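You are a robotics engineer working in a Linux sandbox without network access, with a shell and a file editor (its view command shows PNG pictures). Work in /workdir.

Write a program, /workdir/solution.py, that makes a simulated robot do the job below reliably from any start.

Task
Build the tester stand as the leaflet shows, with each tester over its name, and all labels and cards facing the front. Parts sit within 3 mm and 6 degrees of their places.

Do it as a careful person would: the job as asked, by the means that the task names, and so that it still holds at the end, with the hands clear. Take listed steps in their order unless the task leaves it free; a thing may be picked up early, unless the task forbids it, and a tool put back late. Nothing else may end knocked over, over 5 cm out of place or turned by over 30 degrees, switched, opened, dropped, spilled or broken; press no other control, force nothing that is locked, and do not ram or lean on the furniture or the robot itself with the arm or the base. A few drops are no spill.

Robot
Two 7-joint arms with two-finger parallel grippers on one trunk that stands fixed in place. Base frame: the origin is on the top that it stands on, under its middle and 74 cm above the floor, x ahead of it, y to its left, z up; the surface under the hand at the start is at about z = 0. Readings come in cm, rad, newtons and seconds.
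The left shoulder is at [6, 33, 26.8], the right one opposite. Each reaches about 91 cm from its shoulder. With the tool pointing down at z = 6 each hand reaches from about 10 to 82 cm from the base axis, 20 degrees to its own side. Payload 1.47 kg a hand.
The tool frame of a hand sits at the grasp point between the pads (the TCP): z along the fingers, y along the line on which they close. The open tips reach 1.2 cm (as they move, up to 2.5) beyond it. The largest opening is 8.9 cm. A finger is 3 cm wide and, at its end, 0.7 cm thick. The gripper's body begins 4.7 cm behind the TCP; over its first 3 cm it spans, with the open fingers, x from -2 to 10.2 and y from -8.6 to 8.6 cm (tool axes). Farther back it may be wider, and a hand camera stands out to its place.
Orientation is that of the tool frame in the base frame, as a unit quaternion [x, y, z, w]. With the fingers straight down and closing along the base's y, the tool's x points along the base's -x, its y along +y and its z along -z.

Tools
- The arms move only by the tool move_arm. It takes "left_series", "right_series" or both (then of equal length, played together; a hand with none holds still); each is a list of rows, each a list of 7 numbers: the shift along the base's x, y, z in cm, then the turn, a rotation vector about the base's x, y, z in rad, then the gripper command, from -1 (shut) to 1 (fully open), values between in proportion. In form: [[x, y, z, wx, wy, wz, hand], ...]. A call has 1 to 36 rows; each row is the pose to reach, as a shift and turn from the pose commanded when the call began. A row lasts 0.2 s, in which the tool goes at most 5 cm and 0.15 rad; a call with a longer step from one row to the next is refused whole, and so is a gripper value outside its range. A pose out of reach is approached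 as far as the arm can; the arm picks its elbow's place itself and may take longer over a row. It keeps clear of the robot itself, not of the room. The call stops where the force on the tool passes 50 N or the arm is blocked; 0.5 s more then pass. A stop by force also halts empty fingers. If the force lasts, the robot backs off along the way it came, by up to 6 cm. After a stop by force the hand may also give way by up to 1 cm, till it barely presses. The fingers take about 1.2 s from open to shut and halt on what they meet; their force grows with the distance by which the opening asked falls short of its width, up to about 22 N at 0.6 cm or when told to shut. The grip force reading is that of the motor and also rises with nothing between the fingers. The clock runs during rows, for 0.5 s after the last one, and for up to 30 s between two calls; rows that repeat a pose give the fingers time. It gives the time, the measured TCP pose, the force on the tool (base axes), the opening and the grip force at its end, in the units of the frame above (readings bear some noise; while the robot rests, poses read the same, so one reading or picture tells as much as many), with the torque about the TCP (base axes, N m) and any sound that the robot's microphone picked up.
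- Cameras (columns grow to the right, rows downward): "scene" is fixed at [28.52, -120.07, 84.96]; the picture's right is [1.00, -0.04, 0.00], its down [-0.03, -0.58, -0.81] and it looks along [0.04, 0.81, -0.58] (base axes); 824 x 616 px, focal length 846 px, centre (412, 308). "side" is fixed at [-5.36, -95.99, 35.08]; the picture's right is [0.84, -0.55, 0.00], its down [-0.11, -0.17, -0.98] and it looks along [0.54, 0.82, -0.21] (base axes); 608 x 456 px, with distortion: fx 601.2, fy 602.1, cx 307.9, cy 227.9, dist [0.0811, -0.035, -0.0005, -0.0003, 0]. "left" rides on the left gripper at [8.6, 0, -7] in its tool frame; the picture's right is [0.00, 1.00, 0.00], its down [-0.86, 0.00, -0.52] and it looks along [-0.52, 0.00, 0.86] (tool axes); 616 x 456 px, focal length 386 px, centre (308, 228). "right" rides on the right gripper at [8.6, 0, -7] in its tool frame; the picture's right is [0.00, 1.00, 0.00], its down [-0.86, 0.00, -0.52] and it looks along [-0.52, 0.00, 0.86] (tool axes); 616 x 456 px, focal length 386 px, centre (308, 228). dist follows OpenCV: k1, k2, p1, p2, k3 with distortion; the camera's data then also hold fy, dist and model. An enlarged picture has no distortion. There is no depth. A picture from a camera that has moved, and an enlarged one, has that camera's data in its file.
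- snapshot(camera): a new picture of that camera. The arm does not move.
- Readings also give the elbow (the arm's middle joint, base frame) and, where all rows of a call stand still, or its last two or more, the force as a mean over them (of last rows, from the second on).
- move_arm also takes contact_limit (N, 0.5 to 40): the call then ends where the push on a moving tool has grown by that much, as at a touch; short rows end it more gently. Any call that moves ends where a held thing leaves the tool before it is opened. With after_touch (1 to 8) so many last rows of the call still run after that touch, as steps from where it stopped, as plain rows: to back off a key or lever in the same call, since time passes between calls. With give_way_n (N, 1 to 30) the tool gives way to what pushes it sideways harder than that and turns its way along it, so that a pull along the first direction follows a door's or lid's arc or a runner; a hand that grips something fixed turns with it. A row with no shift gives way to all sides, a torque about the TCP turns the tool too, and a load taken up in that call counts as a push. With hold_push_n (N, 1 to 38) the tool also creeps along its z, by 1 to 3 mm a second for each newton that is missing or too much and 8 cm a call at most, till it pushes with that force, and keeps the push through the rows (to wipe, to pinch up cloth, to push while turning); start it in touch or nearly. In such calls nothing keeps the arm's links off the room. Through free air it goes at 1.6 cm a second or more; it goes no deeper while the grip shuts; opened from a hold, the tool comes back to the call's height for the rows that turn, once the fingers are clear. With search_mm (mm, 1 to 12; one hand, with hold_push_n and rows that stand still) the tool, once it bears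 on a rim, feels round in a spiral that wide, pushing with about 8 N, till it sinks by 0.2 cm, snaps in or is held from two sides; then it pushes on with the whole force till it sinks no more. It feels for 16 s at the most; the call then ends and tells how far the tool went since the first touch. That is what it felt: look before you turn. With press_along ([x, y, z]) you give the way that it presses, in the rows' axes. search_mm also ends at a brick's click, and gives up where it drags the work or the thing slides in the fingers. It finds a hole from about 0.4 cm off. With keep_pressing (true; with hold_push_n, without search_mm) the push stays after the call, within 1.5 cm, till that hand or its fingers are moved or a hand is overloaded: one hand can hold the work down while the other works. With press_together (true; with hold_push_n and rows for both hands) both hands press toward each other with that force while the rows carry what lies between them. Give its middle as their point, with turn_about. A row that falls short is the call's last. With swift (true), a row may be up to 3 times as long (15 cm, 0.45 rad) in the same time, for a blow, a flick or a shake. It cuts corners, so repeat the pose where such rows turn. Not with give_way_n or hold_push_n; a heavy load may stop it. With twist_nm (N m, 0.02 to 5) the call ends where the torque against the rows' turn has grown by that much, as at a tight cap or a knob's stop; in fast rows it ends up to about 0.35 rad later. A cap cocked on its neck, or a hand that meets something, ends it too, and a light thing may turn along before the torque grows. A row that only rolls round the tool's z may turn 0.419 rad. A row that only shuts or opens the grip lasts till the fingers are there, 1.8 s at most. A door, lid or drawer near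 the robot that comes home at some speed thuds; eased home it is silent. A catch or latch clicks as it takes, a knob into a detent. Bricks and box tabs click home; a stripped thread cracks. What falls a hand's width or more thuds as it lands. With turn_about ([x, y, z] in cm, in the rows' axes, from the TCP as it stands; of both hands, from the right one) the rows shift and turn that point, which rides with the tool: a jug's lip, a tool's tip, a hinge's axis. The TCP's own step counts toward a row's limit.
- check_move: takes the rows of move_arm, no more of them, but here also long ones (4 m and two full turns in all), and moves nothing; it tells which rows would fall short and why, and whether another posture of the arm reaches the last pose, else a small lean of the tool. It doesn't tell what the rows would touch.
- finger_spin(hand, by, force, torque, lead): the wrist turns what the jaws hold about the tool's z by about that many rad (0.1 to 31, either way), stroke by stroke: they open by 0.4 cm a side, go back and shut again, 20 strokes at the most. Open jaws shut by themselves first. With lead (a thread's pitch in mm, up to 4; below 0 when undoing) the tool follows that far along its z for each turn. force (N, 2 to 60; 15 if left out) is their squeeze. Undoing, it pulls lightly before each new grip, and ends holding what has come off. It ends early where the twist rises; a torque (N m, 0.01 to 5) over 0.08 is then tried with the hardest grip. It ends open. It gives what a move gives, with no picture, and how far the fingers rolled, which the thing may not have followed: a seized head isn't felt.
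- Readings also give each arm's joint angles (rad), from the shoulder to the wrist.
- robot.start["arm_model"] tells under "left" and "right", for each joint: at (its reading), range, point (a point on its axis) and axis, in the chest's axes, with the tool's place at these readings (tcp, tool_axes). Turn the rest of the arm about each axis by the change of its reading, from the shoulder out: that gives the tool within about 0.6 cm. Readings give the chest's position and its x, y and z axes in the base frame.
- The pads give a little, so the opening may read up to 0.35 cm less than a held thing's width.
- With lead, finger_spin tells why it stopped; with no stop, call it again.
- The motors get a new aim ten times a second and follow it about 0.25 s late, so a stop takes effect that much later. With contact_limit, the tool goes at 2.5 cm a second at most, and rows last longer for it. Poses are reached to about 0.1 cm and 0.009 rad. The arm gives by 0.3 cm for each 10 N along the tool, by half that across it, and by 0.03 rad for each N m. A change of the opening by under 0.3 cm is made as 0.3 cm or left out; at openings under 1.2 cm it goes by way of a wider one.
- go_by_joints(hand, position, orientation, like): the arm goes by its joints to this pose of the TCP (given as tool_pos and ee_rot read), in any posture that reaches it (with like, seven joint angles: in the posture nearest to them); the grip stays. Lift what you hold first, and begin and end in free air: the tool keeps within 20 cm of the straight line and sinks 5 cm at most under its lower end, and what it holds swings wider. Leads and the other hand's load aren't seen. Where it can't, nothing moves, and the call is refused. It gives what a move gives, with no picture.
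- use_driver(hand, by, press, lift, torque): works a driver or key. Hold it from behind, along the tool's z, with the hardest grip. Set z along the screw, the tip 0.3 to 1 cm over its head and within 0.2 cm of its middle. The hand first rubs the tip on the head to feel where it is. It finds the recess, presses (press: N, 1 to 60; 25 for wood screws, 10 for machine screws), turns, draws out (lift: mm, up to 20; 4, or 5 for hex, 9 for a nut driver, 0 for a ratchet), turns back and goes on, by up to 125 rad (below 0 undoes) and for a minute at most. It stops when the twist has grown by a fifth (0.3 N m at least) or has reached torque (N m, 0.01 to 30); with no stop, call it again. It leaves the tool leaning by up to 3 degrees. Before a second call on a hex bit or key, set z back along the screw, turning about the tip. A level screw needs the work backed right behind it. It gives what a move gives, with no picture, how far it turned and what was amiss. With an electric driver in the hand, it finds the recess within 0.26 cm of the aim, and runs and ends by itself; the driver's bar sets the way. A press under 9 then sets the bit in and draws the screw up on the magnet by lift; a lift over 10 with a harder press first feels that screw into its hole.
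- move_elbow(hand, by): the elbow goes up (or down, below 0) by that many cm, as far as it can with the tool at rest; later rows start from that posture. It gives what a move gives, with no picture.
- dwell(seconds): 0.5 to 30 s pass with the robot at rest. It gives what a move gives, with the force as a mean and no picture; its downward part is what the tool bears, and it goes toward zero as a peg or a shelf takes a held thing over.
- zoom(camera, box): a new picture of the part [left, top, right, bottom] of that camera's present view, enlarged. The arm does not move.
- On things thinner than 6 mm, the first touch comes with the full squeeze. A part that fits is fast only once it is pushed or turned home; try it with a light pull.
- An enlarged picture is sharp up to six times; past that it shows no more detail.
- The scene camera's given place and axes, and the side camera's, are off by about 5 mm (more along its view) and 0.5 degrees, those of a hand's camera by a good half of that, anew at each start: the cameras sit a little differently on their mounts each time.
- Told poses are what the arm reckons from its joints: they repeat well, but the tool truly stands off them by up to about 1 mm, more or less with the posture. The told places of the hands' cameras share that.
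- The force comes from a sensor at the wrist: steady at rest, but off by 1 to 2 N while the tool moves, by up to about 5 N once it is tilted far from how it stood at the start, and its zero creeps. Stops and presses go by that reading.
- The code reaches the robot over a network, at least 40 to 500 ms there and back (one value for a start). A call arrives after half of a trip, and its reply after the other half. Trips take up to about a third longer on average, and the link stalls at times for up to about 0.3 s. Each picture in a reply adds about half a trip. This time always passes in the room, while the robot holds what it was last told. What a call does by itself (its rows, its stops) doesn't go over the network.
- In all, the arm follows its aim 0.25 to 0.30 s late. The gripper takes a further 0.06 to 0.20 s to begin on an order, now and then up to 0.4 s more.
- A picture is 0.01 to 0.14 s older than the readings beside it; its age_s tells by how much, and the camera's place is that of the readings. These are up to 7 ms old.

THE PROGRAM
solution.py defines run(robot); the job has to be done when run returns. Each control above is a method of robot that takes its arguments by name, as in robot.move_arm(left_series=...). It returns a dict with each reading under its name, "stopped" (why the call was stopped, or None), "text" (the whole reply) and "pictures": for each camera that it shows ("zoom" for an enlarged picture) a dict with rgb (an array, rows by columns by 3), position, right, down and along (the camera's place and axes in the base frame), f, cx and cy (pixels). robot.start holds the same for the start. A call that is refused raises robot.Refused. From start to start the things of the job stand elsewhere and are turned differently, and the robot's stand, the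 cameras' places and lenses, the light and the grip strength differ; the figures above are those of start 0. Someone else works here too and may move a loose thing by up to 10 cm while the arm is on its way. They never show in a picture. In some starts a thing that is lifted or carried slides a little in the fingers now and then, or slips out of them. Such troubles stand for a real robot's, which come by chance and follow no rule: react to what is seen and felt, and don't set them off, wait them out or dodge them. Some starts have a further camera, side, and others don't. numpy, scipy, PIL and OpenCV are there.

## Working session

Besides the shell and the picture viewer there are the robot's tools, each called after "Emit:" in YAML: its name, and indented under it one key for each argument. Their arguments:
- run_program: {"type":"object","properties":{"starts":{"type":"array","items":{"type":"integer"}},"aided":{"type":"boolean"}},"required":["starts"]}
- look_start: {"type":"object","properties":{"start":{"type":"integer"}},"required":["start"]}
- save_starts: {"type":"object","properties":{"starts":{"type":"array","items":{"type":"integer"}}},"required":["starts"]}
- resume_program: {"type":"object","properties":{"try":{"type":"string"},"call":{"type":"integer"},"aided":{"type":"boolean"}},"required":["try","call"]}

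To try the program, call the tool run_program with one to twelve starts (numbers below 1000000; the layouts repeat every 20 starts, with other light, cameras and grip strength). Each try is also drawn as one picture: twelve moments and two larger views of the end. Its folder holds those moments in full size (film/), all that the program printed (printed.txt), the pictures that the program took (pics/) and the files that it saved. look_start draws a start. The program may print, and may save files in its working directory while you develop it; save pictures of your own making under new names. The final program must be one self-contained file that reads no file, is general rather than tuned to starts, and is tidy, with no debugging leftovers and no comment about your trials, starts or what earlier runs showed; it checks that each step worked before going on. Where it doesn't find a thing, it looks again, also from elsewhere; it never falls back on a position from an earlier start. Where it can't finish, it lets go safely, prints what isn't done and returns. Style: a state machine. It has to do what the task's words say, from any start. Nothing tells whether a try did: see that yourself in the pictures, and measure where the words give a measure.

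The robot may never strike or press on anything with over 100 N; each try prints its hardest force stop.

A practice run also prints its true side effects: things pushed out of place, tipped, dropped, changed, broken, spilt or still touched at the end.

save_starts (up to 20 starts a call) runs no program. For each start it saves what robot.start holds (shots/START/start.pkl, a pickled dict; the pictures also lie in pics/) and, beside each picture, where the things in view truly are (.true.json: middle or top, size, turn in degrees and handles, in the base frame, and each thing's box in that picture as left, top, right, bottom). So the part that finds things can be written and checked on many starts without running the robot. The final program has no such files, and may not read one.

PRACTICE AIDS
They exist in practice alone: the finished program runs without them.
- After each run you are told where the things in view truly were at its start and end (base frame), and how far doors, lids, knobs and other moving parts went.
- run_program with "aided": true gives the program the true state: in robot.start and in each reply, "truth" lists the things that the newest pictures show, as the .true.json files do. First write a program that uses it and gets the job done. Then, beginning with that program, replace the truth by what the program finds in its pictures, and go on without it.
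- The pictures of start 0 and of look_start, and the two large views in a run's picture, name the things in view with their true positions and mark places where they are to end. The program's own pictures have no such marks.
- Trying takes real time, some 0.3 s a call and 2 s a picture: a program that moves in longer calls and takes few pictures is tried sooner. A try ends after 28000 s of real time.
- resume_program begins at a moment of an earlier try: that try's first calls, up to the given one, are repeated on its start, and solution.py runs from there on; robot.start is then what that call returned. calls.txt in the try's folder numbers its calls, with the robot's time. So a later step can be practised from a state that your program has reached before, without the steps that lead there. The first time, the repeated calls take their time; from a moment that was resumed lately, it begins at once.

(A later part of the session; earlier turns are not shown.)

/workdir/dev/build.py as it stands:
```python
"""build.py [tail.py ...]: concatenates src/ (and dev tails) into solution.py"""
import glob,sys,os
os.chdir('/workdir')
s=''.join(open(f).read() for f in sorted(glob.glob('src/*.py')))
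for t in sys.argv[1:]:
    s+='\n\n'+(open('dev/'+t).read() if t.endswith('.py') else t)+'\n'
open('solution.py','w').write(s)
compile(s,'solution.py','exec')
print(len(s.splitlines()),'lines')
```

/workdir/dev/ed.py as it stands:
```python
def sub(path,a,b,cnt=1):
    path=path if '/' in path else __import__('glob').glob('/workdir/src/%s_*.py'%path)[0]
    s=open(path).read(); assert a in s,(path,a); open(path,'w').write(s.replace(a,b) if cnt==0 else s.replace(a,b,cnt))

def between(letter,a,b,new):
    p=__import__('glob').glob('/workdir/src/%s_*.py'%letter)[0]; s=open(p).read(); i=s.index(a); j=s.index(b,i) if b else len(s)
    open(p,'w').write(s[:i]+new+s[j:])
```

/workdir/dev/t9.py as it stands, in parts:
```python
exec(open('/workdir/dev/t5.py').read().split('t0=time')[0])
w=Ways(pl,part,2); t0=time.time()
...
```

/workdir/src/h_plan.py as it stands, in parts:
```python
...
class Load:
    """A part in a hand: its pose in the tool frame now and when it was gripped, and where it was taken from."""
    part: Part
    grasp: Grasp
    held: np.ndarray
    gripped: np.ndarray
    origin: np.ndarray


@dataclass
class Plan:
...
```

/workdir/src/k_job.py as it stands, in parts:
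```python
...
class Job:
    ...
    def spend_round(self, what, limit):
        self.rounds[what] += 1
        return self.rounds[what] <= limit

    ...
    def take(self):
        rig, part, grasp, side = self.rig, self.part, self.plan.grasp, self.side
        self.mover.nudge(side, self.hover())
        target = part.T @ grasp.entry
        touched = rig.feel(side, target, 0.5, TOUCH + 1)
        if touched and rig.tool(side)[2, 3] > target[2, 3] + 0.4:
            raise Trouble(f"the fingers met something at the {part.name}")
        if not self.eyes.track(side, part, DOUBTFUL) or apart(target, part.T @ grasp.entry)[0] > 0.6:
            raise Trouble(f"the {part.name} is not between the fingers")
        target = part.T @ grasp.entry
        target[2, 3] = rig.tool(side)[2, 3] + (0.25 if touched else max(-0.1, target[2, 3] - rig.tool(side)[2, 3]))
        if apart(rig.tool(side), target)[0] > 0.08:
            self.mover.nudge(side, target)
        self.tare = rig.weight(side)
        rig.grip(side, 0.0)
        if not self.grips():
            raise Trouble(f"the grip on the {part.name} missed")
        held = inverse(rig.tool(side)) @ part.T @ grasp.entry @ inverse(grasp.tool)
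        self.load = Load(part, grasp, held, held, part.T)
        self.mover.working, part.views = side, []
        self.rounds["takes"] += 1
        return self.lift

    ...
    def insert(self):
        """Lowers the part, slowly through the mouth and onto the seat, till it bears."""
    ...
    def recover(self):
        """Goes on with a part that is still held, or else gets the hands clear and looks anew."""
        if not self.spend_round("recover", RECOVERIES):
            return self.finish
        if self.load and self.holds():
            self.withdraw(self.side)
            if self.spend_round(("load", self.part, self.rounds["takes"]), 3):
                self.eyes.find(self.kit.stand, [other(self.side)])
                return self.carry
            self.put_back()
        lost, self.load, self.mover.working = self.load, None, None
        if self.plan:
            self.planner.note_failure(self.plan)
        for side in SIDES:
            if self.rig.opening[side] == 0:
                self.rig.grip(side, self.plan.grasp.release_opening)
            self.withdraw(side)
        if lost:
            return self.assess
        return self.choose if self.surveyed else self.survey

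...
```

```bash
cd /workdir && cat > /tmp/e.py <<'E'
import sys; sys.path.insert(0,'/workdir/dev')
from ed import *
sub('k','''        self.rounds["takes"] += 1
''','')
sub('k','''            if self.spend_round(("load", self.part, self.rounds["takes"]), 3):
''','''            self.load.setbacks += 1
            if self.load.setbacks <= 3:
''')
sub('h','''    origin: np.ndarray

''','''    origin: np.ndarray
    setbacks: int = 0

''')
E
python3 /tmp/e.py; cat dev/cards.py | head -60; ls dev; ls runs | tr '\n' ' '
```

```text
def run(robot):
    global PX,JOB,T0
    T0=time.time(); PX=Proxy(robot); JOB=job=Job(PX); kit=job.kit; rig=job.rig
    job.survey()
    for part,n in ((kit.header,16),(kit.ticket,16)):
        job.part=part; o=[]
        try:
            job.locate(); job.make_plan(); home=part.T.copy()
            for i in range(n):
                if i==0: job.approach()
                job.take(); w0=job.load.held.copy(); origin=rig.tool(job.side)
                job.lift(); job.carry(); job.holds()
                t=true_of(part); tool=rig.tool(job.side)
                o.append('%.1f'%((tool@w0@np.r_[0,0,part.height/2,1])[2]-t['centre'][2]))
                job.mover.go(job.side,raised(origin,4.0),job.load)
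                job.mover.nudge(job.side,raised(origin,3.6))
                rig.feel(job.side,origin,0.2,TOUCH)
                job.let_go(); part.T=home.copy(); part.views=[]
        except Trouble as e:
            o.append('TROUBLE '+str(e)[:120]); job.load=None; job.withdraw(job.side)
        print(part.name,*o)
        job.mover.working=None
aid.py
b1.py
b2.py
b3.py
b4.py
build.py
c1.py
c2.py
c3.py
c4.py
c5.py
cards.py
col.py
dbg.py
dv.py
ed.py
f1.py
inj.py
keep_013.py
lg.py
lib.py
m0.pkl
m1.py
m2.py
m3.py
ml0.pkl
mont.py
moved.py
p1.py
p2.py
p3.py
p4.py
p5.py
p6.py
plib.py
pv.py
r1.py
r2.py
reach.py
reach2.py
rect.py
s1.py
s2.py
t1.py
t10.py
t2.py
t3.py
t4.py
t5.py
t6.py
t7.py
t8.py
t9.py
x0.py
x1.py
x2.py
002_start0 003_start0 004_start0 005_start0 006_start0 007_start6 008_start0 009_start0 010_start0 011_start1 011_start10 011_start2 011_start3 011_start4 011_start5 011_start6 011_start7 011_start8 011_start9 012_start0 012_start3 013_start0 013_start3 014_start1 014_start2 014_start4 014_start5 014_start6 014_start7 014_start8 014_start9 016_start6 017_start5 017_start6 017_start7 018_start5 018_start6 018_start9 019_start0 020_start5 021_start5 022_start5 023_start24 023_start25 023_start33 024_start33 024_start6 025_start33 025_start6 026_start0 027_start0 028_start0 029_start15 029_start16 029_start17 029_start19 030_start0 030_start1 030_start2 030_start3 031_start10 031_start11 031_start12 031_start8 032_start110 032_start111 032_start114 032_start118 033_start10 033_start12 033_start14 033_start18 
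```

View /workdir/start0/pics/000_scene.png

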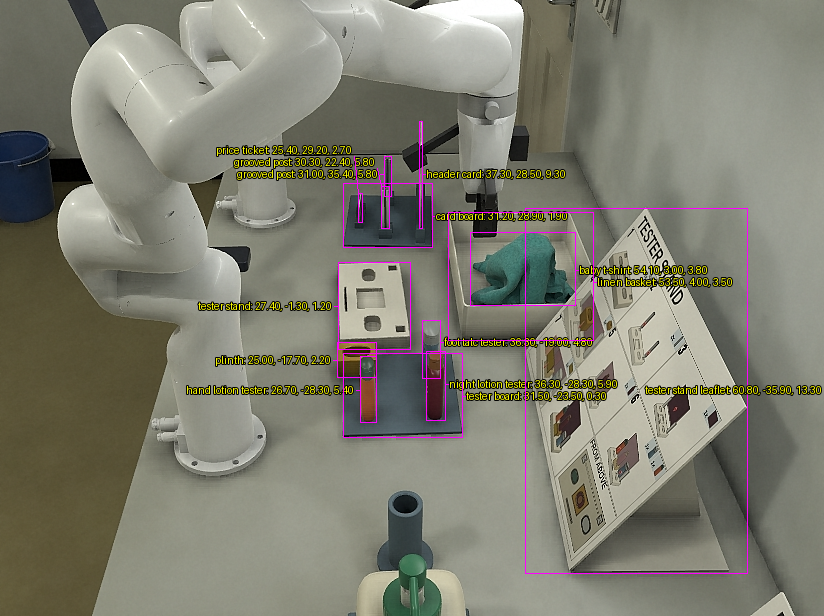

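```bash
cd /workdir && python3 dev/build.py dbg.py
```

```text
2611 lines
```

Emit:
run_program:
  starts: [120,121,122,123]

```text
start 120: the program crashed; ended at 183 s after 105 calls; force stops 0; side effects: none; picture: runs/034_start120/film.png
truly, at the start (base frame, cm): tester stand middle [27.4, -1.3, 1.2], turned -88.0 degrees; plinth middle [25.0, -17.7, 2.2], turned -179.0 degrees; night lotion tester middle [36.3, -28.3, 5.9], turned -90.0 degrees; hand lotion tester middle [26.7, -28.3, 5.4], turned -90.0 degrees; foot talc tester middle [36.3, -19.0, 4.8], turned -90.0 degrees; grooved post middle [31.0, 35.4, 5.8], turned -93.0 degrees; grooved post middle [30.3, 22.4, 5.8], turned -93.0 degrees; header card middle [37.3, 28.5, 9.3], turned -93.0 degrees; price ticket middle [25.4, 29.2, 2.7], turned -93.0 degrees; tester board middle [31.5, -23.5, 0.3], turned -90.0 degrees; card board middle [31.2, 28.9, 1.9], turned -93.0 degrees; baby t-shirt middle [54.1, 3.0, 3.8], its own corners (two of the hem, then the upper outer ends) [[49.3, -0.6, 0.6], [52.6, 0.8, 0.6], [62.3, -2.1, 1.1], [50.5, 12.2, 0.5]], the middle of its top edge [62.2, 7.5, 1.1], 24% lying open; linen basket middle [53.5, 4.0, 3.5], turned -90.0 degrees; tester stand leaflet middle [60.8, -35.9, 13.3], turned -92.0 degrees
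truly, at the end (base frame, cm): tester stand middle [27.4, -1.3, 1.2], turned -88.0 degrees; plinth middle [25.0, -17.7, 2.2], turned -179.0 degrees; night lotion tester middle [36.3, -28.3, 5.9], turned -90.0 degrees; hand lotion tester middle [26.7, -28.3, 5.4], turned -90.0 degrees; foot talc tester middle [36.3, -19.0, 4.8], turned -90.0 degrees; grooved post middle [31.0, 35.4, 5.8], turned -93.0 degrees; grooved post middle [30.3, 22.4, 5.8], turned -93.0 degrees; header card middle [37.3, 28.5, 9.3], turned -93.0 degrees; price ticket middle [25.4, 29.2, 2.7], turned -93.0 degrees; card board middle [31.2, 28.9, 1.9], turned -93.0 degrees; linen basket middle [53.5, 4.0, 3.5], turned -90.0 degrees; baby t-shirt middle [54.1, 3.0, 3.8], its own corners (two of the hem, then the upper outer ends) [[49.3, -0.6, 0.6], [52.6, 0.8, 0.6], [62.3, -2.1, 1.1], [50.5, 12.2, 0.5]], the middle of its top edge [62.2, 7.5, 1.1], 24% lying open
Traceback (most recent call last):
  File "solution.py", line 2609, in run
    try: JOB.run()
         ~~~~~~~^^
  File "solution.py", line 2191, in run
    state = state()
  File "solution.py", line 2591, in g
    try: r=f(s,*a)
           ~^^^^^^
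  File "solution.py", line 2307, in take
    if not self.eyes.track(side, part, DOUBTFUL) or apart(target, part.T @ grasp.entry)[0] > 0.6:
           ~~~~~~~~~~~~~~~^^^^^^^^^^^^^^^^^^^^^^
  File "solution.py", line 2566, in g
    things=things_of(s,*a); views=a[1] if name=='measure_seated' else [v for v in VIEWS if int(v.id.split('_')[0])>first]
TypeError: <lambda>() takes 3 positional arguments but 4 were given

start 121: the program crashed; ended at 191 s after 102 calls; force stops 0; side effects: none; picture: runs/034_start121/film.png
truly, at the start (base frame, cm): tester stand middle [22.7, -5.2, 1.2], turned -97.0 degrees; plinth middle [18.9, -27.2, 2.2], turned 5.0 degrees; night lotion tester middle [31.3, -33.3, 5.9], turned -90.0 degrees; hand lotion tester middle [22.5, -35.3, 5.4], turned 165.0 degrees; foot talc tester middle [33.3, -26.7, 4.8], turned 39.0 degrees; grooved post middle [25.0, 28.4, 5.8], turned -86.0 degrees; grooved post middle [25.9, 15.4, 5.8], turned -86.0 degrees; header card middle [32.1, 22.3, 9.3], turned -86.0 degrees; price ticket middle [20.1, 21.5, 2.7], turned -86.0 degrees; baby t-shirt middle [49.1, -2.0, 3.8], its own corners (two of the hem, then the upper outer ends) [[44.3, -5.6, 0.6], [47.6, -4.2, 0.6], [57.3, -7.1, 1.1], [45.5, 7.2, 0.5]], the middle of its top edge [57.2, 2.5, 1.1], 24% lying open; linen basket middle [48.5, -1.0, 3.5], turned -90.0 degrees; tester stand leaflet middle [51.7, -41.4, 13.3], turned -92.0 degrees; tester board middle [26.5, -28.5, 0.3], turned -90.0 degrees; card board middle [25.9, 21.9, 1.9], turned -86.0 degrees
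truly, at the end (base frame, cm): tester stand middle [22.7, -5.2, 1.2], turned -97.0 degrees; plinth middle [18.9, -27.2, 2.2], turned 5.0 degrees; night lotion tester middle [31.3, -33.3, 5.9], turned -90.0 degrees; hand lotion tester middle [22.5, -35.3, 5.4], turned 165.0 degrees; foot talc tester middle [33.3, -26.7, 4.8], turned 39.0 degrees; grooved post middle [25.0, 28.4, 5.8], turned -86.0 degrees; grooved post middle [25.9, 15.4, 5.8], turned -86.0 degrees; header card middle [32.1, 22.3, 9.3], turned -86.0 degrees; price ticket middle [20.1, 21.5, 2.7], turned -86.0 degrees; card board middle [25.9, 21.9, 1.9], turned -86.0 degrees; linen basket middle [48.5, -1.0, 3.5], turned -90.0 degrees; baby t-shirt middle [49.1, -2.0, 3.8], its own corners (two of the hem, then the upper outer ends) [[44.3, -5.6, 0.6], [47.6, -4.2, 0.6], [57.3, -7.1, 1.1], [45.5, 7.2, 0.5]], the middle of its top edge [57.2, 2.5, 1.1], 24% lying open; tester board middle [26.5, -28.5, 0.3], turned -90.0 degrees
Traceback (most recent call last):
  File "solution.py", line 2609, in run
    try: JOB.run()
         ~~~~~~~^^
  File "solution.py", line 2191, in run
    state = state()
  File "solution.py", line 2591, in g
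    try: r=f(s,*a)
           ~^^^^^^
  File "solution.py", line 2307, in take
    if not self.eyes.track(side, part, DOUBTFUL) or apart(target, part.T @ grasp.entry)[0] > 0.6:
           ~~~~~~~~~~~~~~~^^^^^^^^^^^^^^^^^^^^^^
  File "solution.py", line 2566, in g
    things=things_of(s,*a); views=a[1] if name=='measure_seated' else [v for v in VIEWS if int(v.id.split('_')[0])>first]
TypeError: <lambda>() takes 3 positional arguments but 4 were given

start 122: the program crashed; ended at 175 s after 106 calls; force stops 0; side effects: none; picture: runs/034_start122/film.png
truly, at the start (base frame, cm): tester stand middle [33.0, 6.6, 1.2], turned -95.0 degrees; plinth middle [23.9, -11.8, 2.2], turned -4.0 degrees; night lotion tester middle [34.5, -22.8, 5.9], turned -79.0 degrees; hand lotion tester middle [25.1, -24.5, 5.4], turned -79.0 degrees; foot talc tester middle [32.8, -13.6, 4.8], turned -79.0 degrees; grooved post middle [29.9, 39.1, 5.8], turned -87.0 degrees; grooved post middle [30.6, 26.2, 5.8], turned -87.0 degrees; header card middle [37.0, 33.0, 9.3], turned -87.0 degrees; price ticket middle [25.0, 32.4, 2.7], turned -87.0 degrees; tester board middle [28.9, -18.9, 0.3], turned -79.0 degrees; card board middle [30.8, 32.7, 1.9], turned -87.0 degrees; tester stand leaflet middle [51.6, -33.2, 13.3], turned -92.0 degrees; baby t-shirt middle [54.1, 7.9, 3.8], its own corners (two of the hem, then the upper outer ends) [[49.3, 4.4, 0.6], [52.6, 5.8, 0.6], [62.3, 2.9, 1.1], [50.5, 17.2, 0.5]], the middle of its top edge [62.2, 12.4, 1.1], 24% lying open; linen basket middle [53.5, 9.0, 3.5], turned -90.0 degrees
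truly, at the end (base frame, cm): tester stand middle [33.0, 6.6, 1.2], turned -95.0 degrees; plinth middle [23.9, -11.8, 2.2], turned -4.0 degrees; night lotion tester middle [34.5, -22.8, 5.9], turned -79.0 degrees; hand lotion tester middle [25.1, -24.5, 5.4], turned -79.0 degrees; foot talc tester middle [32.8, -13.6, 4.8], turned -79.0 degrees; grooved post middle [29.9, 39.1, 5.8], turned -87.0 degrees; grooved post middle [30.6, 26.2, 5.8], turned -87.0 degrees; header card middle [37.0, 33.0, 9.3], turned -87.0 degrees; price ticket middle [25.0, 32.4, 2.7], turned -87.0 degrees; card board middle [30.8, 32.7, 1.9], turned -87.0 degrees; pump head middle [31.0, -67.0, 18.9], turned -90.0 degrees; linen basket middle [53.5, 9.0, 3.5], turned -90.0 degrees; baby t-shirt middle [54.1, 7.9, 3.8], its own corners (two of the hem, then the upper outer ends) [[49.3, 4.4, 0.6], [52.6, 5.8, 0.6], [62.3, 2.9, 1.1], [50.5, 17.2, 0.5]], the middle of its top edge [62.2, 12.4, 1.1], 24% lying open; screw collar middle [31.0, -65.0, 13.5], turned -90.0 degrees; lotion pump middle [31.0, -65.0, 12.0], turned -90.0 degrees; bulk lotion bottle middle [31.0, -65.0, 6.9], turned -90.0 degrees
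Traceback (most recent call last):
  File "solution.py", line 2609, in run
    try: JOB.run()
         ~~~~~~~^^
  File "solution.py", line 2191, in run
    state = state()
  File "solution.py", line 2591, in g
    try: r=f(s,*a)
           ~^^^^^^
  File "solution.py", line 2307, in take
    if not self.eyes.track(side, part, DOUBTFUL) or apart(target, part.T @ grasp.entry)[0] > 0.6:
           ~~~~~~~~~~~~~~~^^^^^^^^^^^^^^^^^^^^^^
  File "solution.py", line 2566, in g
    things=things_of(s,*a); views=a[1] if name=='measure_seated' else [v for v in VIEWS if int(v.id.split('_')[0])>first]
TypeError: <lambda>() takes 3 positional arguments but 4 were given

start 123: the program crashed; ended at 183 s after 103 calls; force stops 0; side effects: none; picture: runs/034_start123/film.png
truly, at the start (base frame, cm): tester stand middle [25.7, 0.7, 1.2], turned -93.0 degrees; plinth middle [22.9, -18.3, 2.2], turned -95.0 degrees; night lotion tester middle [31.7, -26.8, 5.9], turned -90.0 degrees; hand lotion tester middle [22.1, -26.8, 5.4], turned -90.0 degrees; foot talc tester middle [33.7, -15.8, 4.8], turned 146.0 degrees; grooved post middle [26.1, 35.0, 5.8], turned -96.0 degrees; grooved post middle [24.6, 22.1, 5.8], turned -96.0 degrees; header card middle [32.0, 27.8, 9.3], turned -96.0 degrees; price ticket middle [20.1, 29.1, 2.7], turned -96.0 degrees; baby t-shirt middle [49.1, 2.9, 3.8], its own corners (two of the hem, then the upper outer ends) [[44.3, -0.6, 0.6], [47.6, 0.8, 0.6], [57.3, -2.1, 1.1], [45.5, 12.2, 0.5]], the middle of its top edge [57.2, 7.4, 1.1], 24% lying open; tester board middle [26.9, -22.0, 0.3], turned -90.0 degrees; linen basket middle [48.5, 4.0, 3.5], turned -90.0 degrees; card board middle [25.8, 28.5, 1.9], turned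 -96.0 degrees; tester stand leaflet middle [53.0, -38.6, 13.3], turned -99.0 degrees
truly, at the end (base frame, cm): tester stand middle [25.7, 0.7, 1.2], turned -93.0 degrees; plinth middle [22.9, -18.3, 2.2], turned -95.0 degrees; night lotion tester middle [31.7, -26.8, 5.9], turned -90.0 degrees; hand lotion tester middle [22.1, -26.8, 5.4], turned -90.0 degrees; foot talc tester middle [33.7, -15.8, 4.8], turned 146.0 degrees; grooved post middle [26.1, 35.0, 5.8], turned -96.0 degrees; grooved post middle [24.6, 22.1, 5.8], turned -96.0 degrees; header card middle [32.0, 27.8, 9.3], turned -96.0 degrees; price ticket middle [20.1, 29.1, 2.7], turned -96.0 degrees; card board middle [25.8, 28.5, 1.9], turned -96.0 degrees; linen basket middle [48.5, 4.0, 3.5], turned -90.0 degrees; baby t-shirt middle [49.1, 2.9, 3.8], its own corners (two of the hem, then the upper outer ends) [[44.3, -0.6, 0.6], [47.6, 0.8, 0.6], [57.3, -2.1, 1.1], [45.5, 12.2, 0.5]], the middle of its top edge [57.2, 7.4, 1.1], 24% lying open
Traceback (most recent call last):
  File "solution.py", line 2609, in run
    try: JOB.run()
         ~~~~~~~^^
  File "solution.py", line 2191, in run
    state = state()
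  File "solution.py", line 2591, in g
    try: r=f(s,*a)
           ~^^^^^^
  File "solution.py", line 2307, in take
    if not self.eyes.track(side, part, DOUBTFUL) or apart(target, part.T @ grasp.entry)[0] > 0.6:
           ~~~~~~~~~~~~~~~^^^^^^^^^^^^^^^^^^^^^^
  File "solution.py", line 2566, in g
    things=things_of(s,*a); views=a[1] if name=='measure_seated' else [v for v in VIEWS if int(v.id.split('_')[0])>first]
TypeError: <lambda>() takes 3 positional arguments but 4 were given
```

```bash
cd /workdir && sed -n 60,110p dev/dbg.py | cut -c1-230
```

```text
            r=f(s,*a,**k); return r
        finally:
            things=things_of(s,*a); views=a[1] if name=='measure_seated' else [v for v in VIEWS if int(v.id.split('_')[0])>first]
            record(name,things,views)
            for t in things: log('    #%d %s %s %s -> %s'%(PX.n,name,t.name,a[0] if isinstance(a[0],str) else '',r if name!='measure_seated' else t in (r or [])),show(t.T),versus(t),'sup',[round(float(support([v],t,s.kit.things(t)
    setattr(Eyes,name,g)
wrap('track',lambda s,side,t:[t]); wrap('calibrate',lambda s,side:[s.kit.stand])
wrap('measure_load',lambda s,side,load,*a:[load.part,s.kit.stand,*s.kit.mates(load.part)]); wrap('measure_seated',lambda s,parts,*a:[*parts,s.kit.stand])
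wrap('inspect',lambda s,p:[p]); wrap('check_load',lambda s,side,load:[load.part])
_strayed=Eyes.has_strayed
def _st(s,thing,views):
    r=_strayed(s,thing,views)
    if r: record('strayed',[thing],views); log('    #%d STRAYED'%PX.n,thing.name,versus(thing),[round(float(support([v],thing,s.kit.things(thing),.2)),2) for v in views])
    return r
Eyes.has_strayed=_st
_search=Eyes.search
def _se(s,thing,views,near):
    t0=time.process_time(); r=_search(s,thing,views,near); record('search',[thing],views); REC[-1]['near']=near; REC[-1]['ok']=r
    log('    #%d search %s -> %s'%(PX.n,thing.name,r),show(thing.T),versus(thing),'sup %.2f'%support(views,thing,s.kit.things(thing),least=.45),'cpu %.0f'%(time.process_time()-t0)); return r
Eyes.search=_se
_ink=ink
def ink(view,part,others):
    r=_ink(view,part,others); record('label',[part],[view]); log('    #%d ink'%PX.n,part.name,r and round(float(r),3)); return r
def wrap_state(name):
    f=getattr(Job,name)
    def g(s,*a):
        log('#%d t=%.0f rt=%.0f %s %s'%(PX.n,PX.t,time.time()-T0,name.upper(),s.part.name if s.part else ''))
        try: r=f(s,*a)
        except Exception as e: log('  TROUBLE',e); raise
        if name=='make_plan':
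            p=s.plan; g=p.grasp.tool
            log('  plan',p.side,'cost %.1f w %.1f yaw %.0f>%.0f lean %.0f'%(p.cost,p.grasp.width,hand_yaw(s.part.T@g),hand_yaw(p.goal@g),np.degrees(np.arcsin(-g[2,0]))),'final' if p.final else 'relay '+show(p.goal))
        if name=='take' and s.load: log('  width %.2f'%s.rig.width(s.side),'held-nominal',step_between(inverse(s.load.grasp.tool),s.load.held)*[1,1,1,57,57,57])
        if name=='lift': log('  weight %.1f'%(s.rig.weight(s.side)-s.tare))
        if name=='align' and s.load: log('  miss %.3f'%s.miss(),'held-nominal',step_between(inverse(s.load.grasp.tool),s.load.held)*[1,1,1,57,57,57])
        if name=='insert' and s.load: log('  left %.2f'%(s.rig.tool(s.side)[2,3]-s.goal(0)[2,3]))
        if name=='verify': log('  on stand',step_between(s.part.seat,inverse(s.kit.stand.T)@s.part.T)*[1,1,1,57,57,57])
        if name=='survey': log('  mounts',[step_between(np.eye(4),s.rig.mount[h].T)*[1,1,1,57,57,57] for h in SIDES])
        return r
    setattr(Job,name,g)
for _n,_f in list(vars(Job).items()):
    if callable(_f) and _f.__code__.co_argcount==1 and _n not in('run','miss','let_go','holds','put_back','hover','grips'): wrap_state(_n)
def run(robot):
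    global PX,JOB,T0
    T0=time.time(); PX=Proxy(robot); JOB=Job(PX)
    try: JOB.run()
    finally: pickle.dump(REC,open('rec.pkl','wb')); log('END cpu %.0f rss %.0f MB'%(time.process_time(),__import__('resource').getrusage(0).ru_maxrss/1e3))
```

```bash
cd /workdir && sed -i "s/wrap('track',lambda s,side,t:\[t\])/wrap('track',lambda s,side,t,*a:[t])/" dev/dbg.py && rm -rf runs/034_* && python3 dev/build.py dbg.py
```

```text
2611 lines
```

Emit:
run_program:
  starts: [124,125,126,127]

```text
start 124: the program ran to its end; ended at 1412 s after 954 calls; force stops 0; side effects: none; picture: runs/035_start124/film.png
truly, at the start (base frame, cm): tester stand middle [22.6, -2.9, 1.2], turned -78.0 degrees; plinth middle [17.1, -22.3, 2.2], turned 140.0 degrees; night lotion tester middle [29.4, -31.7, 5.9], turned -94.0 degrees; hand lotion tester middle [19.8, -31.1, 5.4], turned -94.0 degrees; foot talc tester middle [30.0, -22.4, 4.8], turned -94.0 degrees; grooved post middle [26.2, 29.5, 5.8], turned -90.0 degrees; grooved post middle [26.2, 16.5, 5.8], turned -90.0 degrees; header card middle [32.9, 23.0, 9.3], turned -90.0 degrees; price ticket middle [20.9, 23.0, 2.7], turned -90.0 degrees; tester stand leaflet middle [47.9, -39.7, 13.3], turned -97.0 degrees; baby t-shirt middle [49.1, -2.0, 3.8], its own corners (two of the hem, then the upper outer ends) [[44.3, -5.6, 0.6], [47.6, -4.2, 0.6], [57.3, -7.1, 1.1], [45.5, 7.2, 0.5]], the middle of its top edge [57.2, 2.5, 1.1], 24% lying open; linen basket middle [48.5, -1.0, 3.5], turned -90.0 degrees; card board middle [26.7, 23.0, 1.9], turned -90.0 degrees; tester board middle [24.9, -26.6, 0.3], turned -94.0 degrees
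truly, at the end (base frame, cm): tester stand middle [22.6, -2.9, 1.2], turned -78.0 degrees; plinth middle [22.5, -3.0, 3.2], turned -78.0 degrees; night lotion tester middle [22.5, -3.0, 8.6], turned -80.0 degrees; hand lotion tester middle [21.0, 4.1, 5.7], turned -77.0 degrees; foot talc tester middle [23.9, -10.0, 5.1], turned -78.0 degrees; grooved post middle [24.9, 6.9, 5.4], turned -78.0 degrees; grooved post middle [28.6, -11.0, 5.4], turned -80.0 degrees; header card middle [26.8, -2.1, 10.9], turned -78.0 degrees; price ticket middle [18.3, -3.8, 3.1], turned -79.0 degrees; tester stand leaflet middle [47.9, -39.7, 13.3], turned -97.0 degrees; pump head middle [26.0, -77.0, 18.9], turned -90.0 degrees; screw collar middle [26.0, -75.0, 13.5], turned -90.0 degrees; lotion pump middle [26.0, -75.0, 12.0], turned -90.0 degrees; bulk lotion bottle middle [26.0, -75.0, 6.9], turned -90.0 degrees
The tester stand is built.

start 125: the program ran to its end; ended at 1839 s after 1173 calls; force stops 0; side effects: none; picture: runs/035_start125/film.png
truly, at the start (base frame, cm): tester stand middle [23.4, 13.5, 1.2], turned -89.0 degrees; plinth middle [22.1, -5.2, 2.2], turned -148.0 degrees; night lotion tester middle [31.6, -15.1, 5.9], turned 87.0 degrees; hand lotion tester middle [21.7, -17.5, 5.4], turned -85.0 degrees; foot talc tester middle [30.5, -7.4, 4.8], turned -85.0 degrees; grooved post middle [26.0, 43.0, 5.8], turned -90.0 degrees; grooved post middle [26.0, 30.0, 5.8], turned -90.0 degrees; header card middle [32.7, 36.5, 9.3], turned -90.0 degrees; price ticket middle [20.7, 36.5, 2.7], turned -90.0 degrees; baby t-shirt middle [49.1, 12.9, 3.8], its own corners (two of the hem, then the upper outer ends) [[44.3, 9.4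, 0.6], [47.6, 10.8, 0.6], [57.3, 7.9, 1.1], [45.5, 22.2, 0.5]], the middle of its top edge [57.2, 17.4, 1.1], 24% lying open; linen basket middle [48.5, 14.0, 3.5], turned -90.0 degrees; tester stand leaflet middle [54.7, -24.9, 13.3], turned -95.0 degrees; card board middle [26.5, 36.5, 1.9], turned -90.0 degrees; tester board middle [26.1, -12.3, 0.3], turned -85.0 degrees
truly, at the end (base frame, cm): tester stand middle [23.4, 13.5, 1.2], turned -89.0 degrees; plinth middle [23.2, 13.6, 3.2], turned -89.0 degrees; night lotion tester middle [23.2, 13.6, 8.6], turned -91.0 degrees; hand lotion tester middle [23.1, 20.7, 5.7], turned -90.0 degrees; foot talc tester middle [23.3, 6.3, 5.1], turned -91.0 degrees; grooved post middle [27.5, 22.7, 5.4], turned -89.0 degrees; grooved post middle [27.7, 4.5, 5.4], turned -89.0 degrees; header card middle [27.6, 13.6, 10.9], turned -89.0 degrees; price ticket middle [19.0, 13.5, 3.1], turned -89.0 degrees; pump head middle [26.0, -62.0, 18.9], turned -90.0 degrees; screw collar middle [26.0, -60.0, 13.5], turned -90.0 degrees; lotion pump middle [26.0, -60.0, 12.0], turned -90.0 degrees; bulk lotion bottle middle [26.0, -60.0, 6.9], turned -90.0 degrees; card board middle [26.5, 36.5, 1.9], turned -90.0 degrees; tester stand leaflet middle [54.7, -24.9, 13.3], turned -95.0 degrees
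Trouble: the right arm can't bring the hand lotion down to its seat.
Trouble: the right arm can't bring the hand lotion down to its seat.
Trouble: the right arm can't bring the hand lotion down to its seat.
Trouble: the right arm can't bring the hand lotion down to its seat.
Trouble: the right arm can't bring the hand lotion down to its seat.
The tester stand is built.

start 126: the program ran to its end; ended at 1238 s after 798 calls; force stops 0; side effects: none; picture: runs/035_start126/film.png
truly, at the start (base frame, cm): tester stand middle [18.9, 0.8, 1.2], turned -97.0 degrees; plinth middle [19.9, -19.4, 2.2], turned -32.0 degrees; night lotion tester middle [26.3, -28.3, 5.9], turned -90.0 degrees; hand lotion tester middle [16.7, -28.3, 5.4], turned -90.0 degrees; foot talc tester middle [26.3, -19.0, 4.8], turned -90.0 degrees; grooved post middle [21.0, 33.0, 5.8], turned -90.0 degrees; grooved post middle [21.0, 20.0, 5.8], turned -90.0 degrees; header card middle [27.7, 26.5, 9.3], turned -90.0 degrees; price ticket middle [15.7, 26.5, 2.7], turned -90.0 degrees; baby t-shirt middle [44.1, 3.0, 3.8], its own corners (two of the hem, then the upper outer ends) [[39.3, -0.6, 0.6], [42.6, 0.8, 0.6], [52.3, -2.1, 1.1], [40.5, 12.2, 0.5]], the middle of its top edge [52.2, 7.5, 1.1], 24% lying open; linen basket middle [43.5, 4.0, 3.5], turned -90.0 degrees; tester stand leaflet middle [48.5, -38.2, 13.3], turned -83.0 degrees; tester board middle [21.5, -23.5, 0.3], turned -90.0 degrees; card board middle [21.5, 26.5, 1.9], turned -90.0 degrees
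truly, at the end (base frame, cm): tester stand middle [18.9, 0.8, 1.2], turned -97.0 degrees; plinth middle [18.7, 0.9, 3.2], turned 83.0 degrees; night lotion tester middle [18.8, 1.0, 8.6], turned -96.0 degrees; hand lotion tester middle [19.6, 8.0, 5.7], turned -95.0 degrees; foot talc tester middle [17.9, -6.3, 5.1], turned -97.0 degrees; grooved post middle [24.2, 9.4, 5.4], turned 83.0 degrees; grooved post middle [22.0, -8.7, 5.4], turned -96.0 degrees; header card middle [23.0, 0.3, 10.9], turned -97.0 degrees; price ticket middle [14.6, 1.3, 3.1], turned -97.0 degrees; pump head middle [21.0, -72.0, 18.9], turned -90.0 degrees; tester stand leaflet middle [48.5, -38.2, 13.3], turned -83.0 degrees; screw collar middle [21.0, -70.0, 13.5], turned -90.0 degrees; lotion pump middle [21.0, -70.0, 12.0], turned -90.0 degrees; bulk lotion bottle middle [21.0, -70.0, 6.9], turned -90.0 degrees
The tester stand is built.

start 127: the program ran to its end; ended at 1549 s after 858 calls; force stops 0; side effects: none; picture: runs/035_start127/film.png
truly, at the start (base frame, cm): tester stand middle [26.1, 2.7, 1.2], turned -79.0 degrees; plinth middle [17.6, -17.7, 2.2], turned -178.0 degrees; night lotion tester middle [27.8, -29.3, 5.9], turned -2.0 degrees; hand lotion tester middle [19.4, -26.6, 5.4], turned -98.0 degrees; foot talc tester middle [30.3, -18.7, 4.8], turned -98.0 degrees; grooved post middle [26.0, 33.0, 5.8], turned -90.0 degrees; grooved post middle [26.0, 20.0, 5.8], turned -90.0 degrees; header card middle [32.7, 26.5, 9.3], turned -90.0 degrees; price ticket middle [20.7, 26.5, 2.7], turned -90.0 degrees; baby t-shirt middle [49.1, 3.0, 3.8], its own corners (two of the hem, then the upper outer ends) [[44.3, -0.6, 0.6], [47.6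, 0.8, 0.6], [57.3, -2.1, 1.1], [45.5, 12.2, 0.5]], the middle of its top edge [57.2, 7.5, 1.1], 24% lying open; tester stand leaflet middle [54.2, -37.7, 13.3], turned -79.0 degrees; linen basket middle [48.5, 4.0, 3.5], turned -90.0 degrees; tester board middle [24.9, -22.5, 0.3], turned -98.0 degrees; card board middle [26.5, 26.5, 1.9], turned -90.0 degrees
truly, at the end (base frame, cm): tester stand middle [26.1, 2.7, 1.2], turned -79.0 degrees; plinth middle [25.9, 2.6, 3.2], turned -79.0 degrees; night lotion tester middle [25.8, 2.6, 8.6], turned -78.0 degrees; hand lotion tester middle [24.6, 9.7, 5.7], turned -78.0 degrees; foot talc tester middle [27.2, -4.5, 5.1], turned -80.0 degrees; grooved post middle [28.5, 12.4, 5.4], turned -79.0 degrees; grooved post middle [31.9, -5.5, 5.4], turned -80.0 degrees; header card middle [30.3, 3.4, 10.9], turned -79.0 degrees; price ticket middle [20.7, 26.5, 2.7], turned -90.0 degrees; pump head middle [26.0, -72.0, 18.9], turned -90.0 degrees; screw collar middle [26.0, -70.0, 13.5], turned -90.0 degrees; lotion pump middle [26.0, -70.0, 12.0], turned -90.0 degrees; tester stand leaflet middle [54.2, -37.7, 13.3], turned -79.0 degrees; bulk lotion bottle middle [26.0, -70.0, 6.9], turned -90.0 degrees; card board middle [26.5, 26.5, 1.9], turned -90.0 degrees
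Trouble: the front of the price ticket can't be told.
Trouble: the front of the price ticket can't be told.
Trouble: the front of the price ticket can't be told.
Trouble: the front of the price ticket can't be told.
Trouble: the front of the price ticket can't be told.
Trouble: the front of the price ticket can't be told.
Trouble: the front of the price ticket can't be told.
Trouble: the front of the price ticket can't be told.
Trouble: the front of the price ticket can't be told.
Trouble: the front of the price ticket can't be told.
Trouble: the front of the price ticket can't be told.
Trouble: the front of the price ticket can't be told.
Trouble: the front of the price ticket can't be told.
Trouble: the front of the price ticket can't be told.
Trouble: the front of the price ticket can't be told.
Trouble: the front of the price ticket can't be told.
Not done: price ticket.
```

```bash
cd /workdir; grep -n "price ticket" runs/035_start127/log.txt | sed -n 1,22p | cut -c1-200; echo; grep -n -B14 -m1 "TROUBLE the right arm" runs/035_start125/log.txt | cut -c1-250
```

```text
8:    #49 search price ticket -> True [21.68  1.9   1.18] y-79.5 t1.1  sup 0.67 cpu 1
11:    #78 STRAYED price ticket  [0.0, 0.21, 0.43]
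12:    #79 search price ticket -> True [22.17  1.79  0.81] y-79.7 t12.1  sup 0.76 cpu 1
284:#631 t=1104 rt=715 LOCATE price ticket
285:    #636 track price ticket left -> True [22.12  1.7   0.9 ] y-80.4 t12.6  sup [0.87]
286:    #639 track price ticket left -> False [22.12  1.7   0.9 ] y-80.4 t12.6  sup [0.31]
287:    #646 track price ticket right -> False [22.12  1.7   0.9 ] y-80.4 t12.6  sup [0.28]
288:  TROUBLE the front of the price ticket can't be told
289:#646 t=1134 rt=729 RECOVER price ticket
290:#646 t=1134 rt=729 CHOOSE price ticket
291:#646 t=1134 rt=729 LOCATE price ticket
292:    #649 track price ticket left -> True [22.03  1.74  1.04] y-80.2 t11.8  sup [0.97]
293:    #654 track price ticket left -> False [22.03  1.74  1.04] y-80.2 t11.8  sup [0.34]
294:    #660 track price ticket right -> False [22.03  1.74  1.04] y-80.2 t11.8  sup [0.22]
295:  TROUBLE the front of the price ticket can't be told
296:#660 t=1162 rt=743 RECOVER price ticket
297:#660 t=1162 rt=743 CHOOSE price ticket
298:#660 t=1162 rt=743 LOCATE price ticket
299:    #663 track price ticket left -> True [21.4   1.81  1.15] y-79.7 t0.1  sup [0.84]
300:    #668 track price ticket left -> False [21.4   1.81  1.15] y-79.7 t0.1  sup [0.14]
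301:    #674 track price ticket right -> False [21.4   1.81  1.15] y-79.7 t0.1  sup [0.22]
302:  TROUBLE the front of the price ticket can't be told

324-  weight 0.4
325-#707 t=1098 rt=770 CARRY hand lotion
326-      #708 short right hand would fall short: row 4, 5 (row 4: the arm would meet the other arm; short by 2.4 cm and 0.0 rad; another posture of the arm reaches the la
327-      #709 short right hand would fall short: row 4 (row 4: the arm would meet the other arm; short by 3.0 cm and 0.0 rad; another posture of the arm reaches the last 
328-#712 t=1115 rt=780 ALIGN hand lotion
329-    #725 measure_load hand lotion right -> True [23.11 20.68  5.66] y-90.1 t1.6  sup [0.93, 1.0, 0.93, 1.0, 0.85, 1.0]
330-    #725 measure_load stand right -> True [23.29 13.5   0.06] y-89.2 t0.0  sup [0.87, 0.93, 0.91, 0.91, 0.96, 0.97]
331-      #726 short right hand would fall short: row 1 (row 1: the arm would meet the other arm; short by 4.7 cm and 0.035 rad; no clear posture reaches the last pose fro
332-      #741 short left hand would fall short: row 1 (row 1: the arm would meet the other arm; short by 0.6 cm and 0.035 rad; no clear posture reaches the last pose from
333-      #742 short left hand would fall short: row 3 (row 3: the arm would meet the other arm; short by 0.7 cm and 0.0 rad; no clear posture reaches the last pose from h
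334-    #749 measure_load hand lotion right -> True [23.03 20.71  2.88] y-88.4 t0.1  sup [0.95, 1.0, 0.95, 1.0, 0.82, 1.0]
335-    #749 measure_load stand right -> True [23.31 13.5   0.05] y-89.2 t0.1  sup [0.89, 0.9, 0.9, 0.95, 0.97, 0.98]
336-      #750 short right hand would fall short: row 1 (row 1: the arm would meet the other arm; short by 1.6 cm and 0.017 rad; no clear posture reaches the last pose fro
337-      #756 short right hand would fall short: row 1 (row 1: the arm would meet the other arm; short by 0.5 cm and 0.0 rad; no clear posture reaches the last pose from 
338:  TROUBLE the right arm can't bring the hand lotion down to its seat
```

```bash
cd /workdir && sed -n 1,14p runs/035_start127/log.txt | cut -c1-200; cat dev/r1.py; python3 dev/r1.py runs/035_start127 3 49 636 639
```

```text
#0 t=0 rt=0 SURVEY 
    #12 search stand -> True [26.08  2.52 -0.  ] y-79.7 t0.2  sup 0.96 cpu 2
    #26 calibrate stand left -> True [26.07  2.6   0.  ] y-79.7 t0.0  sup [0.84, 0.89, 0.92, 0.9]
    #45 search card board -> True [26.43 26.46 -0.06] y-90.0 t0.1  sup 0.82 cpu 9
    #46 search right post -> True [25.97 19.95  0.74] y-90.5 t0.1  sup 0.74 cpu 2
    #47 search left post -> True [26.04 32.97  0.75] y-90.4 t0.1  sup 0.73 cpu 2
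    #48 search header card -> True [32.92 26.45  0.67] y-90.0 t0.4  sup 0.82 cpu 1
    #49 search price ticket -> True [21.68  1.9   1.18] y-79.5 t1.1  sup 0.67 cpu 1
    #55 track stand right -> True [26.01  2.67 -0.  ] y-79.5 t0.0  sup [0.98]
    #67 calibrate stand right -> True [26.04  2.56 -0.  ] y-79.7 t0.0  sup [0.99, 0.98, 0.99, 0.97]
    #78 STRAYED price ticket  [0.0, 0.21, 0.43]
    #79 search price ticket -> True [22.17  1.79  0.81] y-79.7 t12.1  sup 0.76 cpu 1
    #86 search tester board -> True [ 24.84 -22.55   0.09] y-98.4 t0.1  sup 0.80 cpu 7
    #86 search plinth -> True [ 17.58 -17.73   0.63] y1.8 t0.0  sup 0.98 cpu 1
from lib import *
run=sys.argv[1]; R=pickle.load(open(run+'/rec.pkl','rb'))
ims=[];lab=[]
for n in map(int,sys.argv[3:]):
  for r in R:
    if r['n']==n:
        kit=rec_kit(r); th=[t for t in kit.things() if t.name in r['things']] or kit.things()
        for v in r['views']:
            w=load_view(run,v); ims.append(draw(w,th,kit.things())); lab.append(v['id'])
        break
mont(ims,int(sys.argv[2]),'v/a.png',lab)
```

View /workdir/v/a.png

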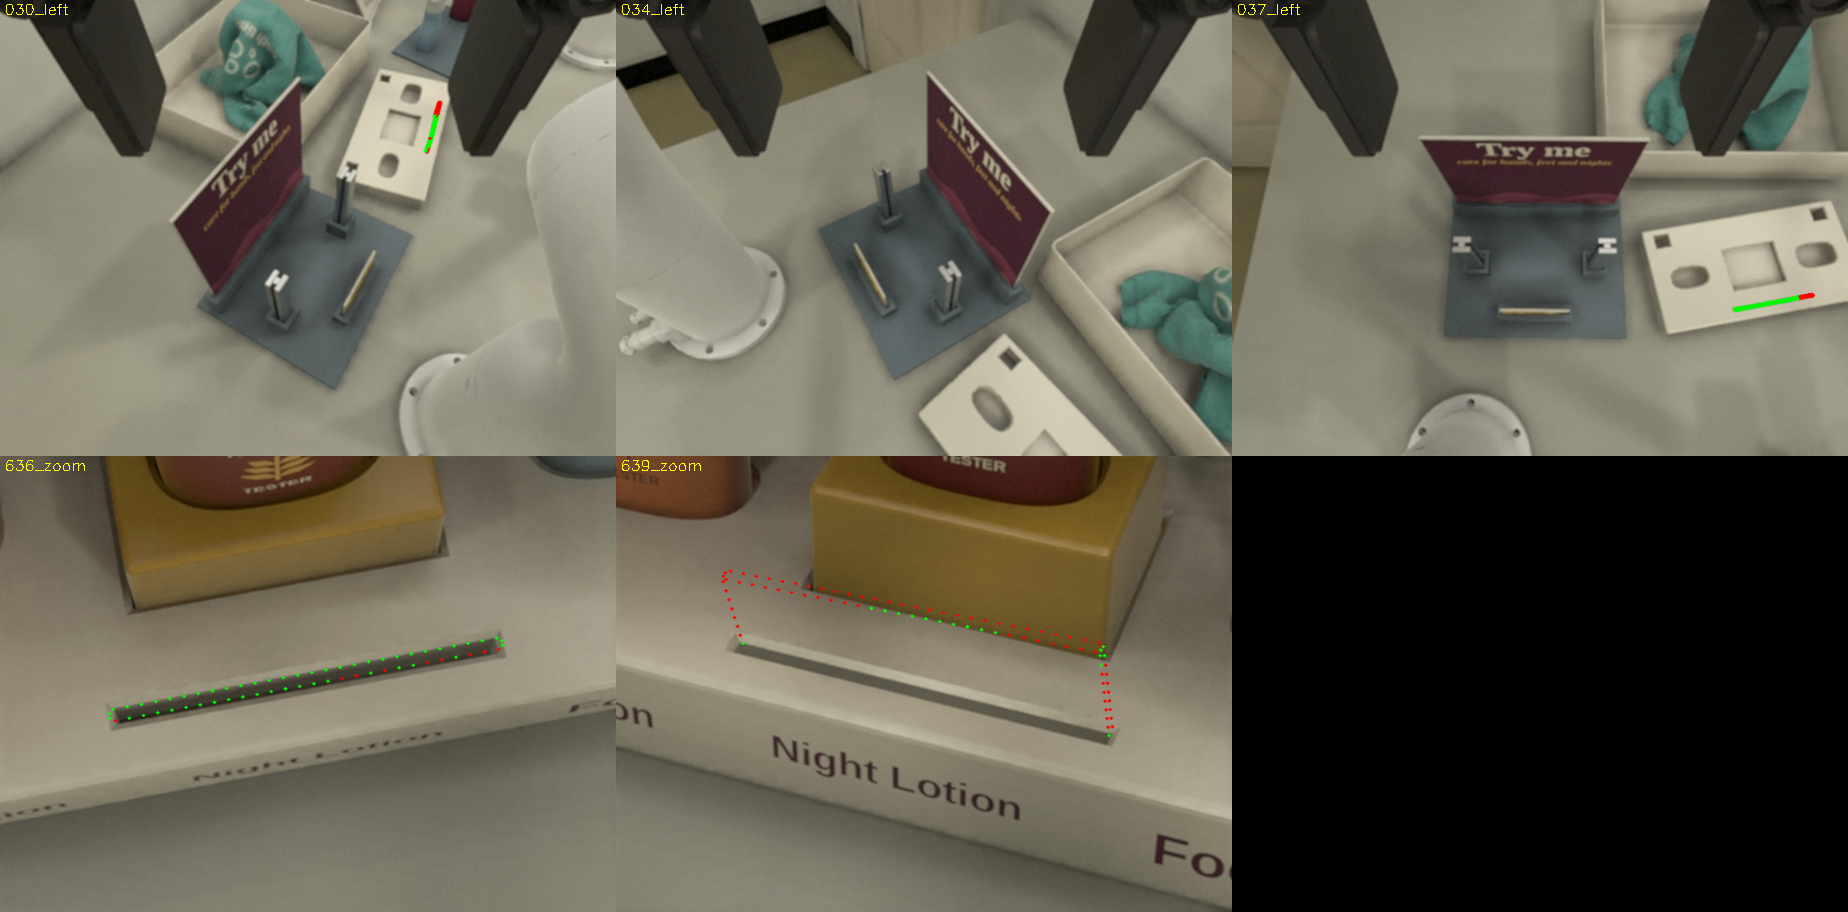

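```bash
cd /workdir && grep -E "plan |TROUBLE|RECOVER" runs/035_start125/log.txt | cut -c1-150 | tail -22; grep -E "^(70[0-9]|71[0-2]|75[0-6]) " runs/035_start125/arm.txt | cut -c1-170; grep -E "TROUBLE|STRAYED" runs/035_start12[46]/log.txt | cut -c1-150
```

```text
  plan right cost 0.9 w 1.6 yaw -0>1 lean -0 final
  plan left cost 1.7 w 1.6 yaw -1>1 lean -0 final
  plan left cost 0.3 w 0.3 yaw -90>-89 lean -0 final
  plan right cost 1.4 w 5.8 yaw -58>1 lean 7 final
  plan right cost 2.4 w 2.5 yaw -94>45 lean -0 relay [ 23.22 -10.     0.6 ] y-135.0 t0.0
  plan right cost 0.4 w 4.0 yaw -44>1 lean 15 final
  plan left cost 1.4 w 4.1 yaw 5>1 lean 45 final
  plan left cost 3.2 w 3.9 yaw 5>0 lean -0 relay [32.22 -5.5   0.6 ] y-90.0 t0.0
  plan right cost 1.2 w 3.9 yaw -0>1 lean 35 final
  TROUBLE the right arm can't bring the hand lotion down to its seat
#756 t=1180 rt=817 RECOVER hand lotion
  TROUBLE the right arm can't bring the hand lotion down to its seat
#809 t=1266 rt=866 RECOVER hand lotion
  TROUBLE the right arm can't bring the hand lotion down to its seat
#840 t=1317 rt=893 RECOVER hand lotion
  TROUBLE the right arm can't bring the hand lotion down to its seat
#893 t=1400 rt=943 RECOVER hand lotion
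  plan right cost 2.2 w 3.9 yaw -1>1 lean 35 final
  TROUBLE the right arm can't bring the hand lotion down to its seat
#987 t=1550 rt=1037 RECOVER hand lotion
  plan right cost 2.9 w 0.2 yaw -90>-89 lean -15 final
702 move_arm right [31.74, -5.22, 15.56] yaw -0 q [ 45 -21  13 157 -49  33 -83] elbow [1.11, -36.2, 56.01] easy -98
703 move_arm right [31.71, -5.28, 8.77] yaw -0 q [ 38  -8  17 156 -71  28 -60] elbow [5.9, -31.1, 56.51] easy -97
705 move_arm right [31.71, -5.28, 8.8] yaw -0 q [ 38  -8  17 156 -71  28 -61] elbow [5.8, -31.09, 56.51] easy -97
706 move_arm right [31.65, -5.32, 12.0] yaw -0 q [ 41 -15  16 158 -60  29 -72] elbow [3.11, -33.59, 56.39] easy -97
711 move_arm right [19.55, 5.12, 25.44] yaw 0 q [ 55 -19  30 136 -30  61 -81] elbow [0.91, -35.69, 55.99] easy -74
712 move_arm right [22.49, 20.61, 13.72] yaw 1 q [ 58  25  32 108 -59  63 -60] elbow [12.6, -17.48, 51.4] easy -78
752 move_arm left [29.64, 45.45, 36.4] yaw 122 q [111 -94 -22 115 -46 156  12] elbow [18.21, 59.99, 29.4] easy -66
753 move_arm left [33.92, 47.9, 39.95] yaw 60 q [118 -92 -17 103 -58 160 -58] elbow [21.1, 58.32, 31.01] easy -133
754 move_elbow left [33.93, 47.93, 39.97] yaw 60 q [  42  -46  -39  114  -28  104 -115] elbow [-5.5, 47.79, 50.0] easy -133
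755 go_by_joints left [34.04, 47.89, 40.0] yaw 60 q [  31  -41  -36  114  -23  100 -122] elbow [-6.0, 43.81, 51.8] easy -133
```

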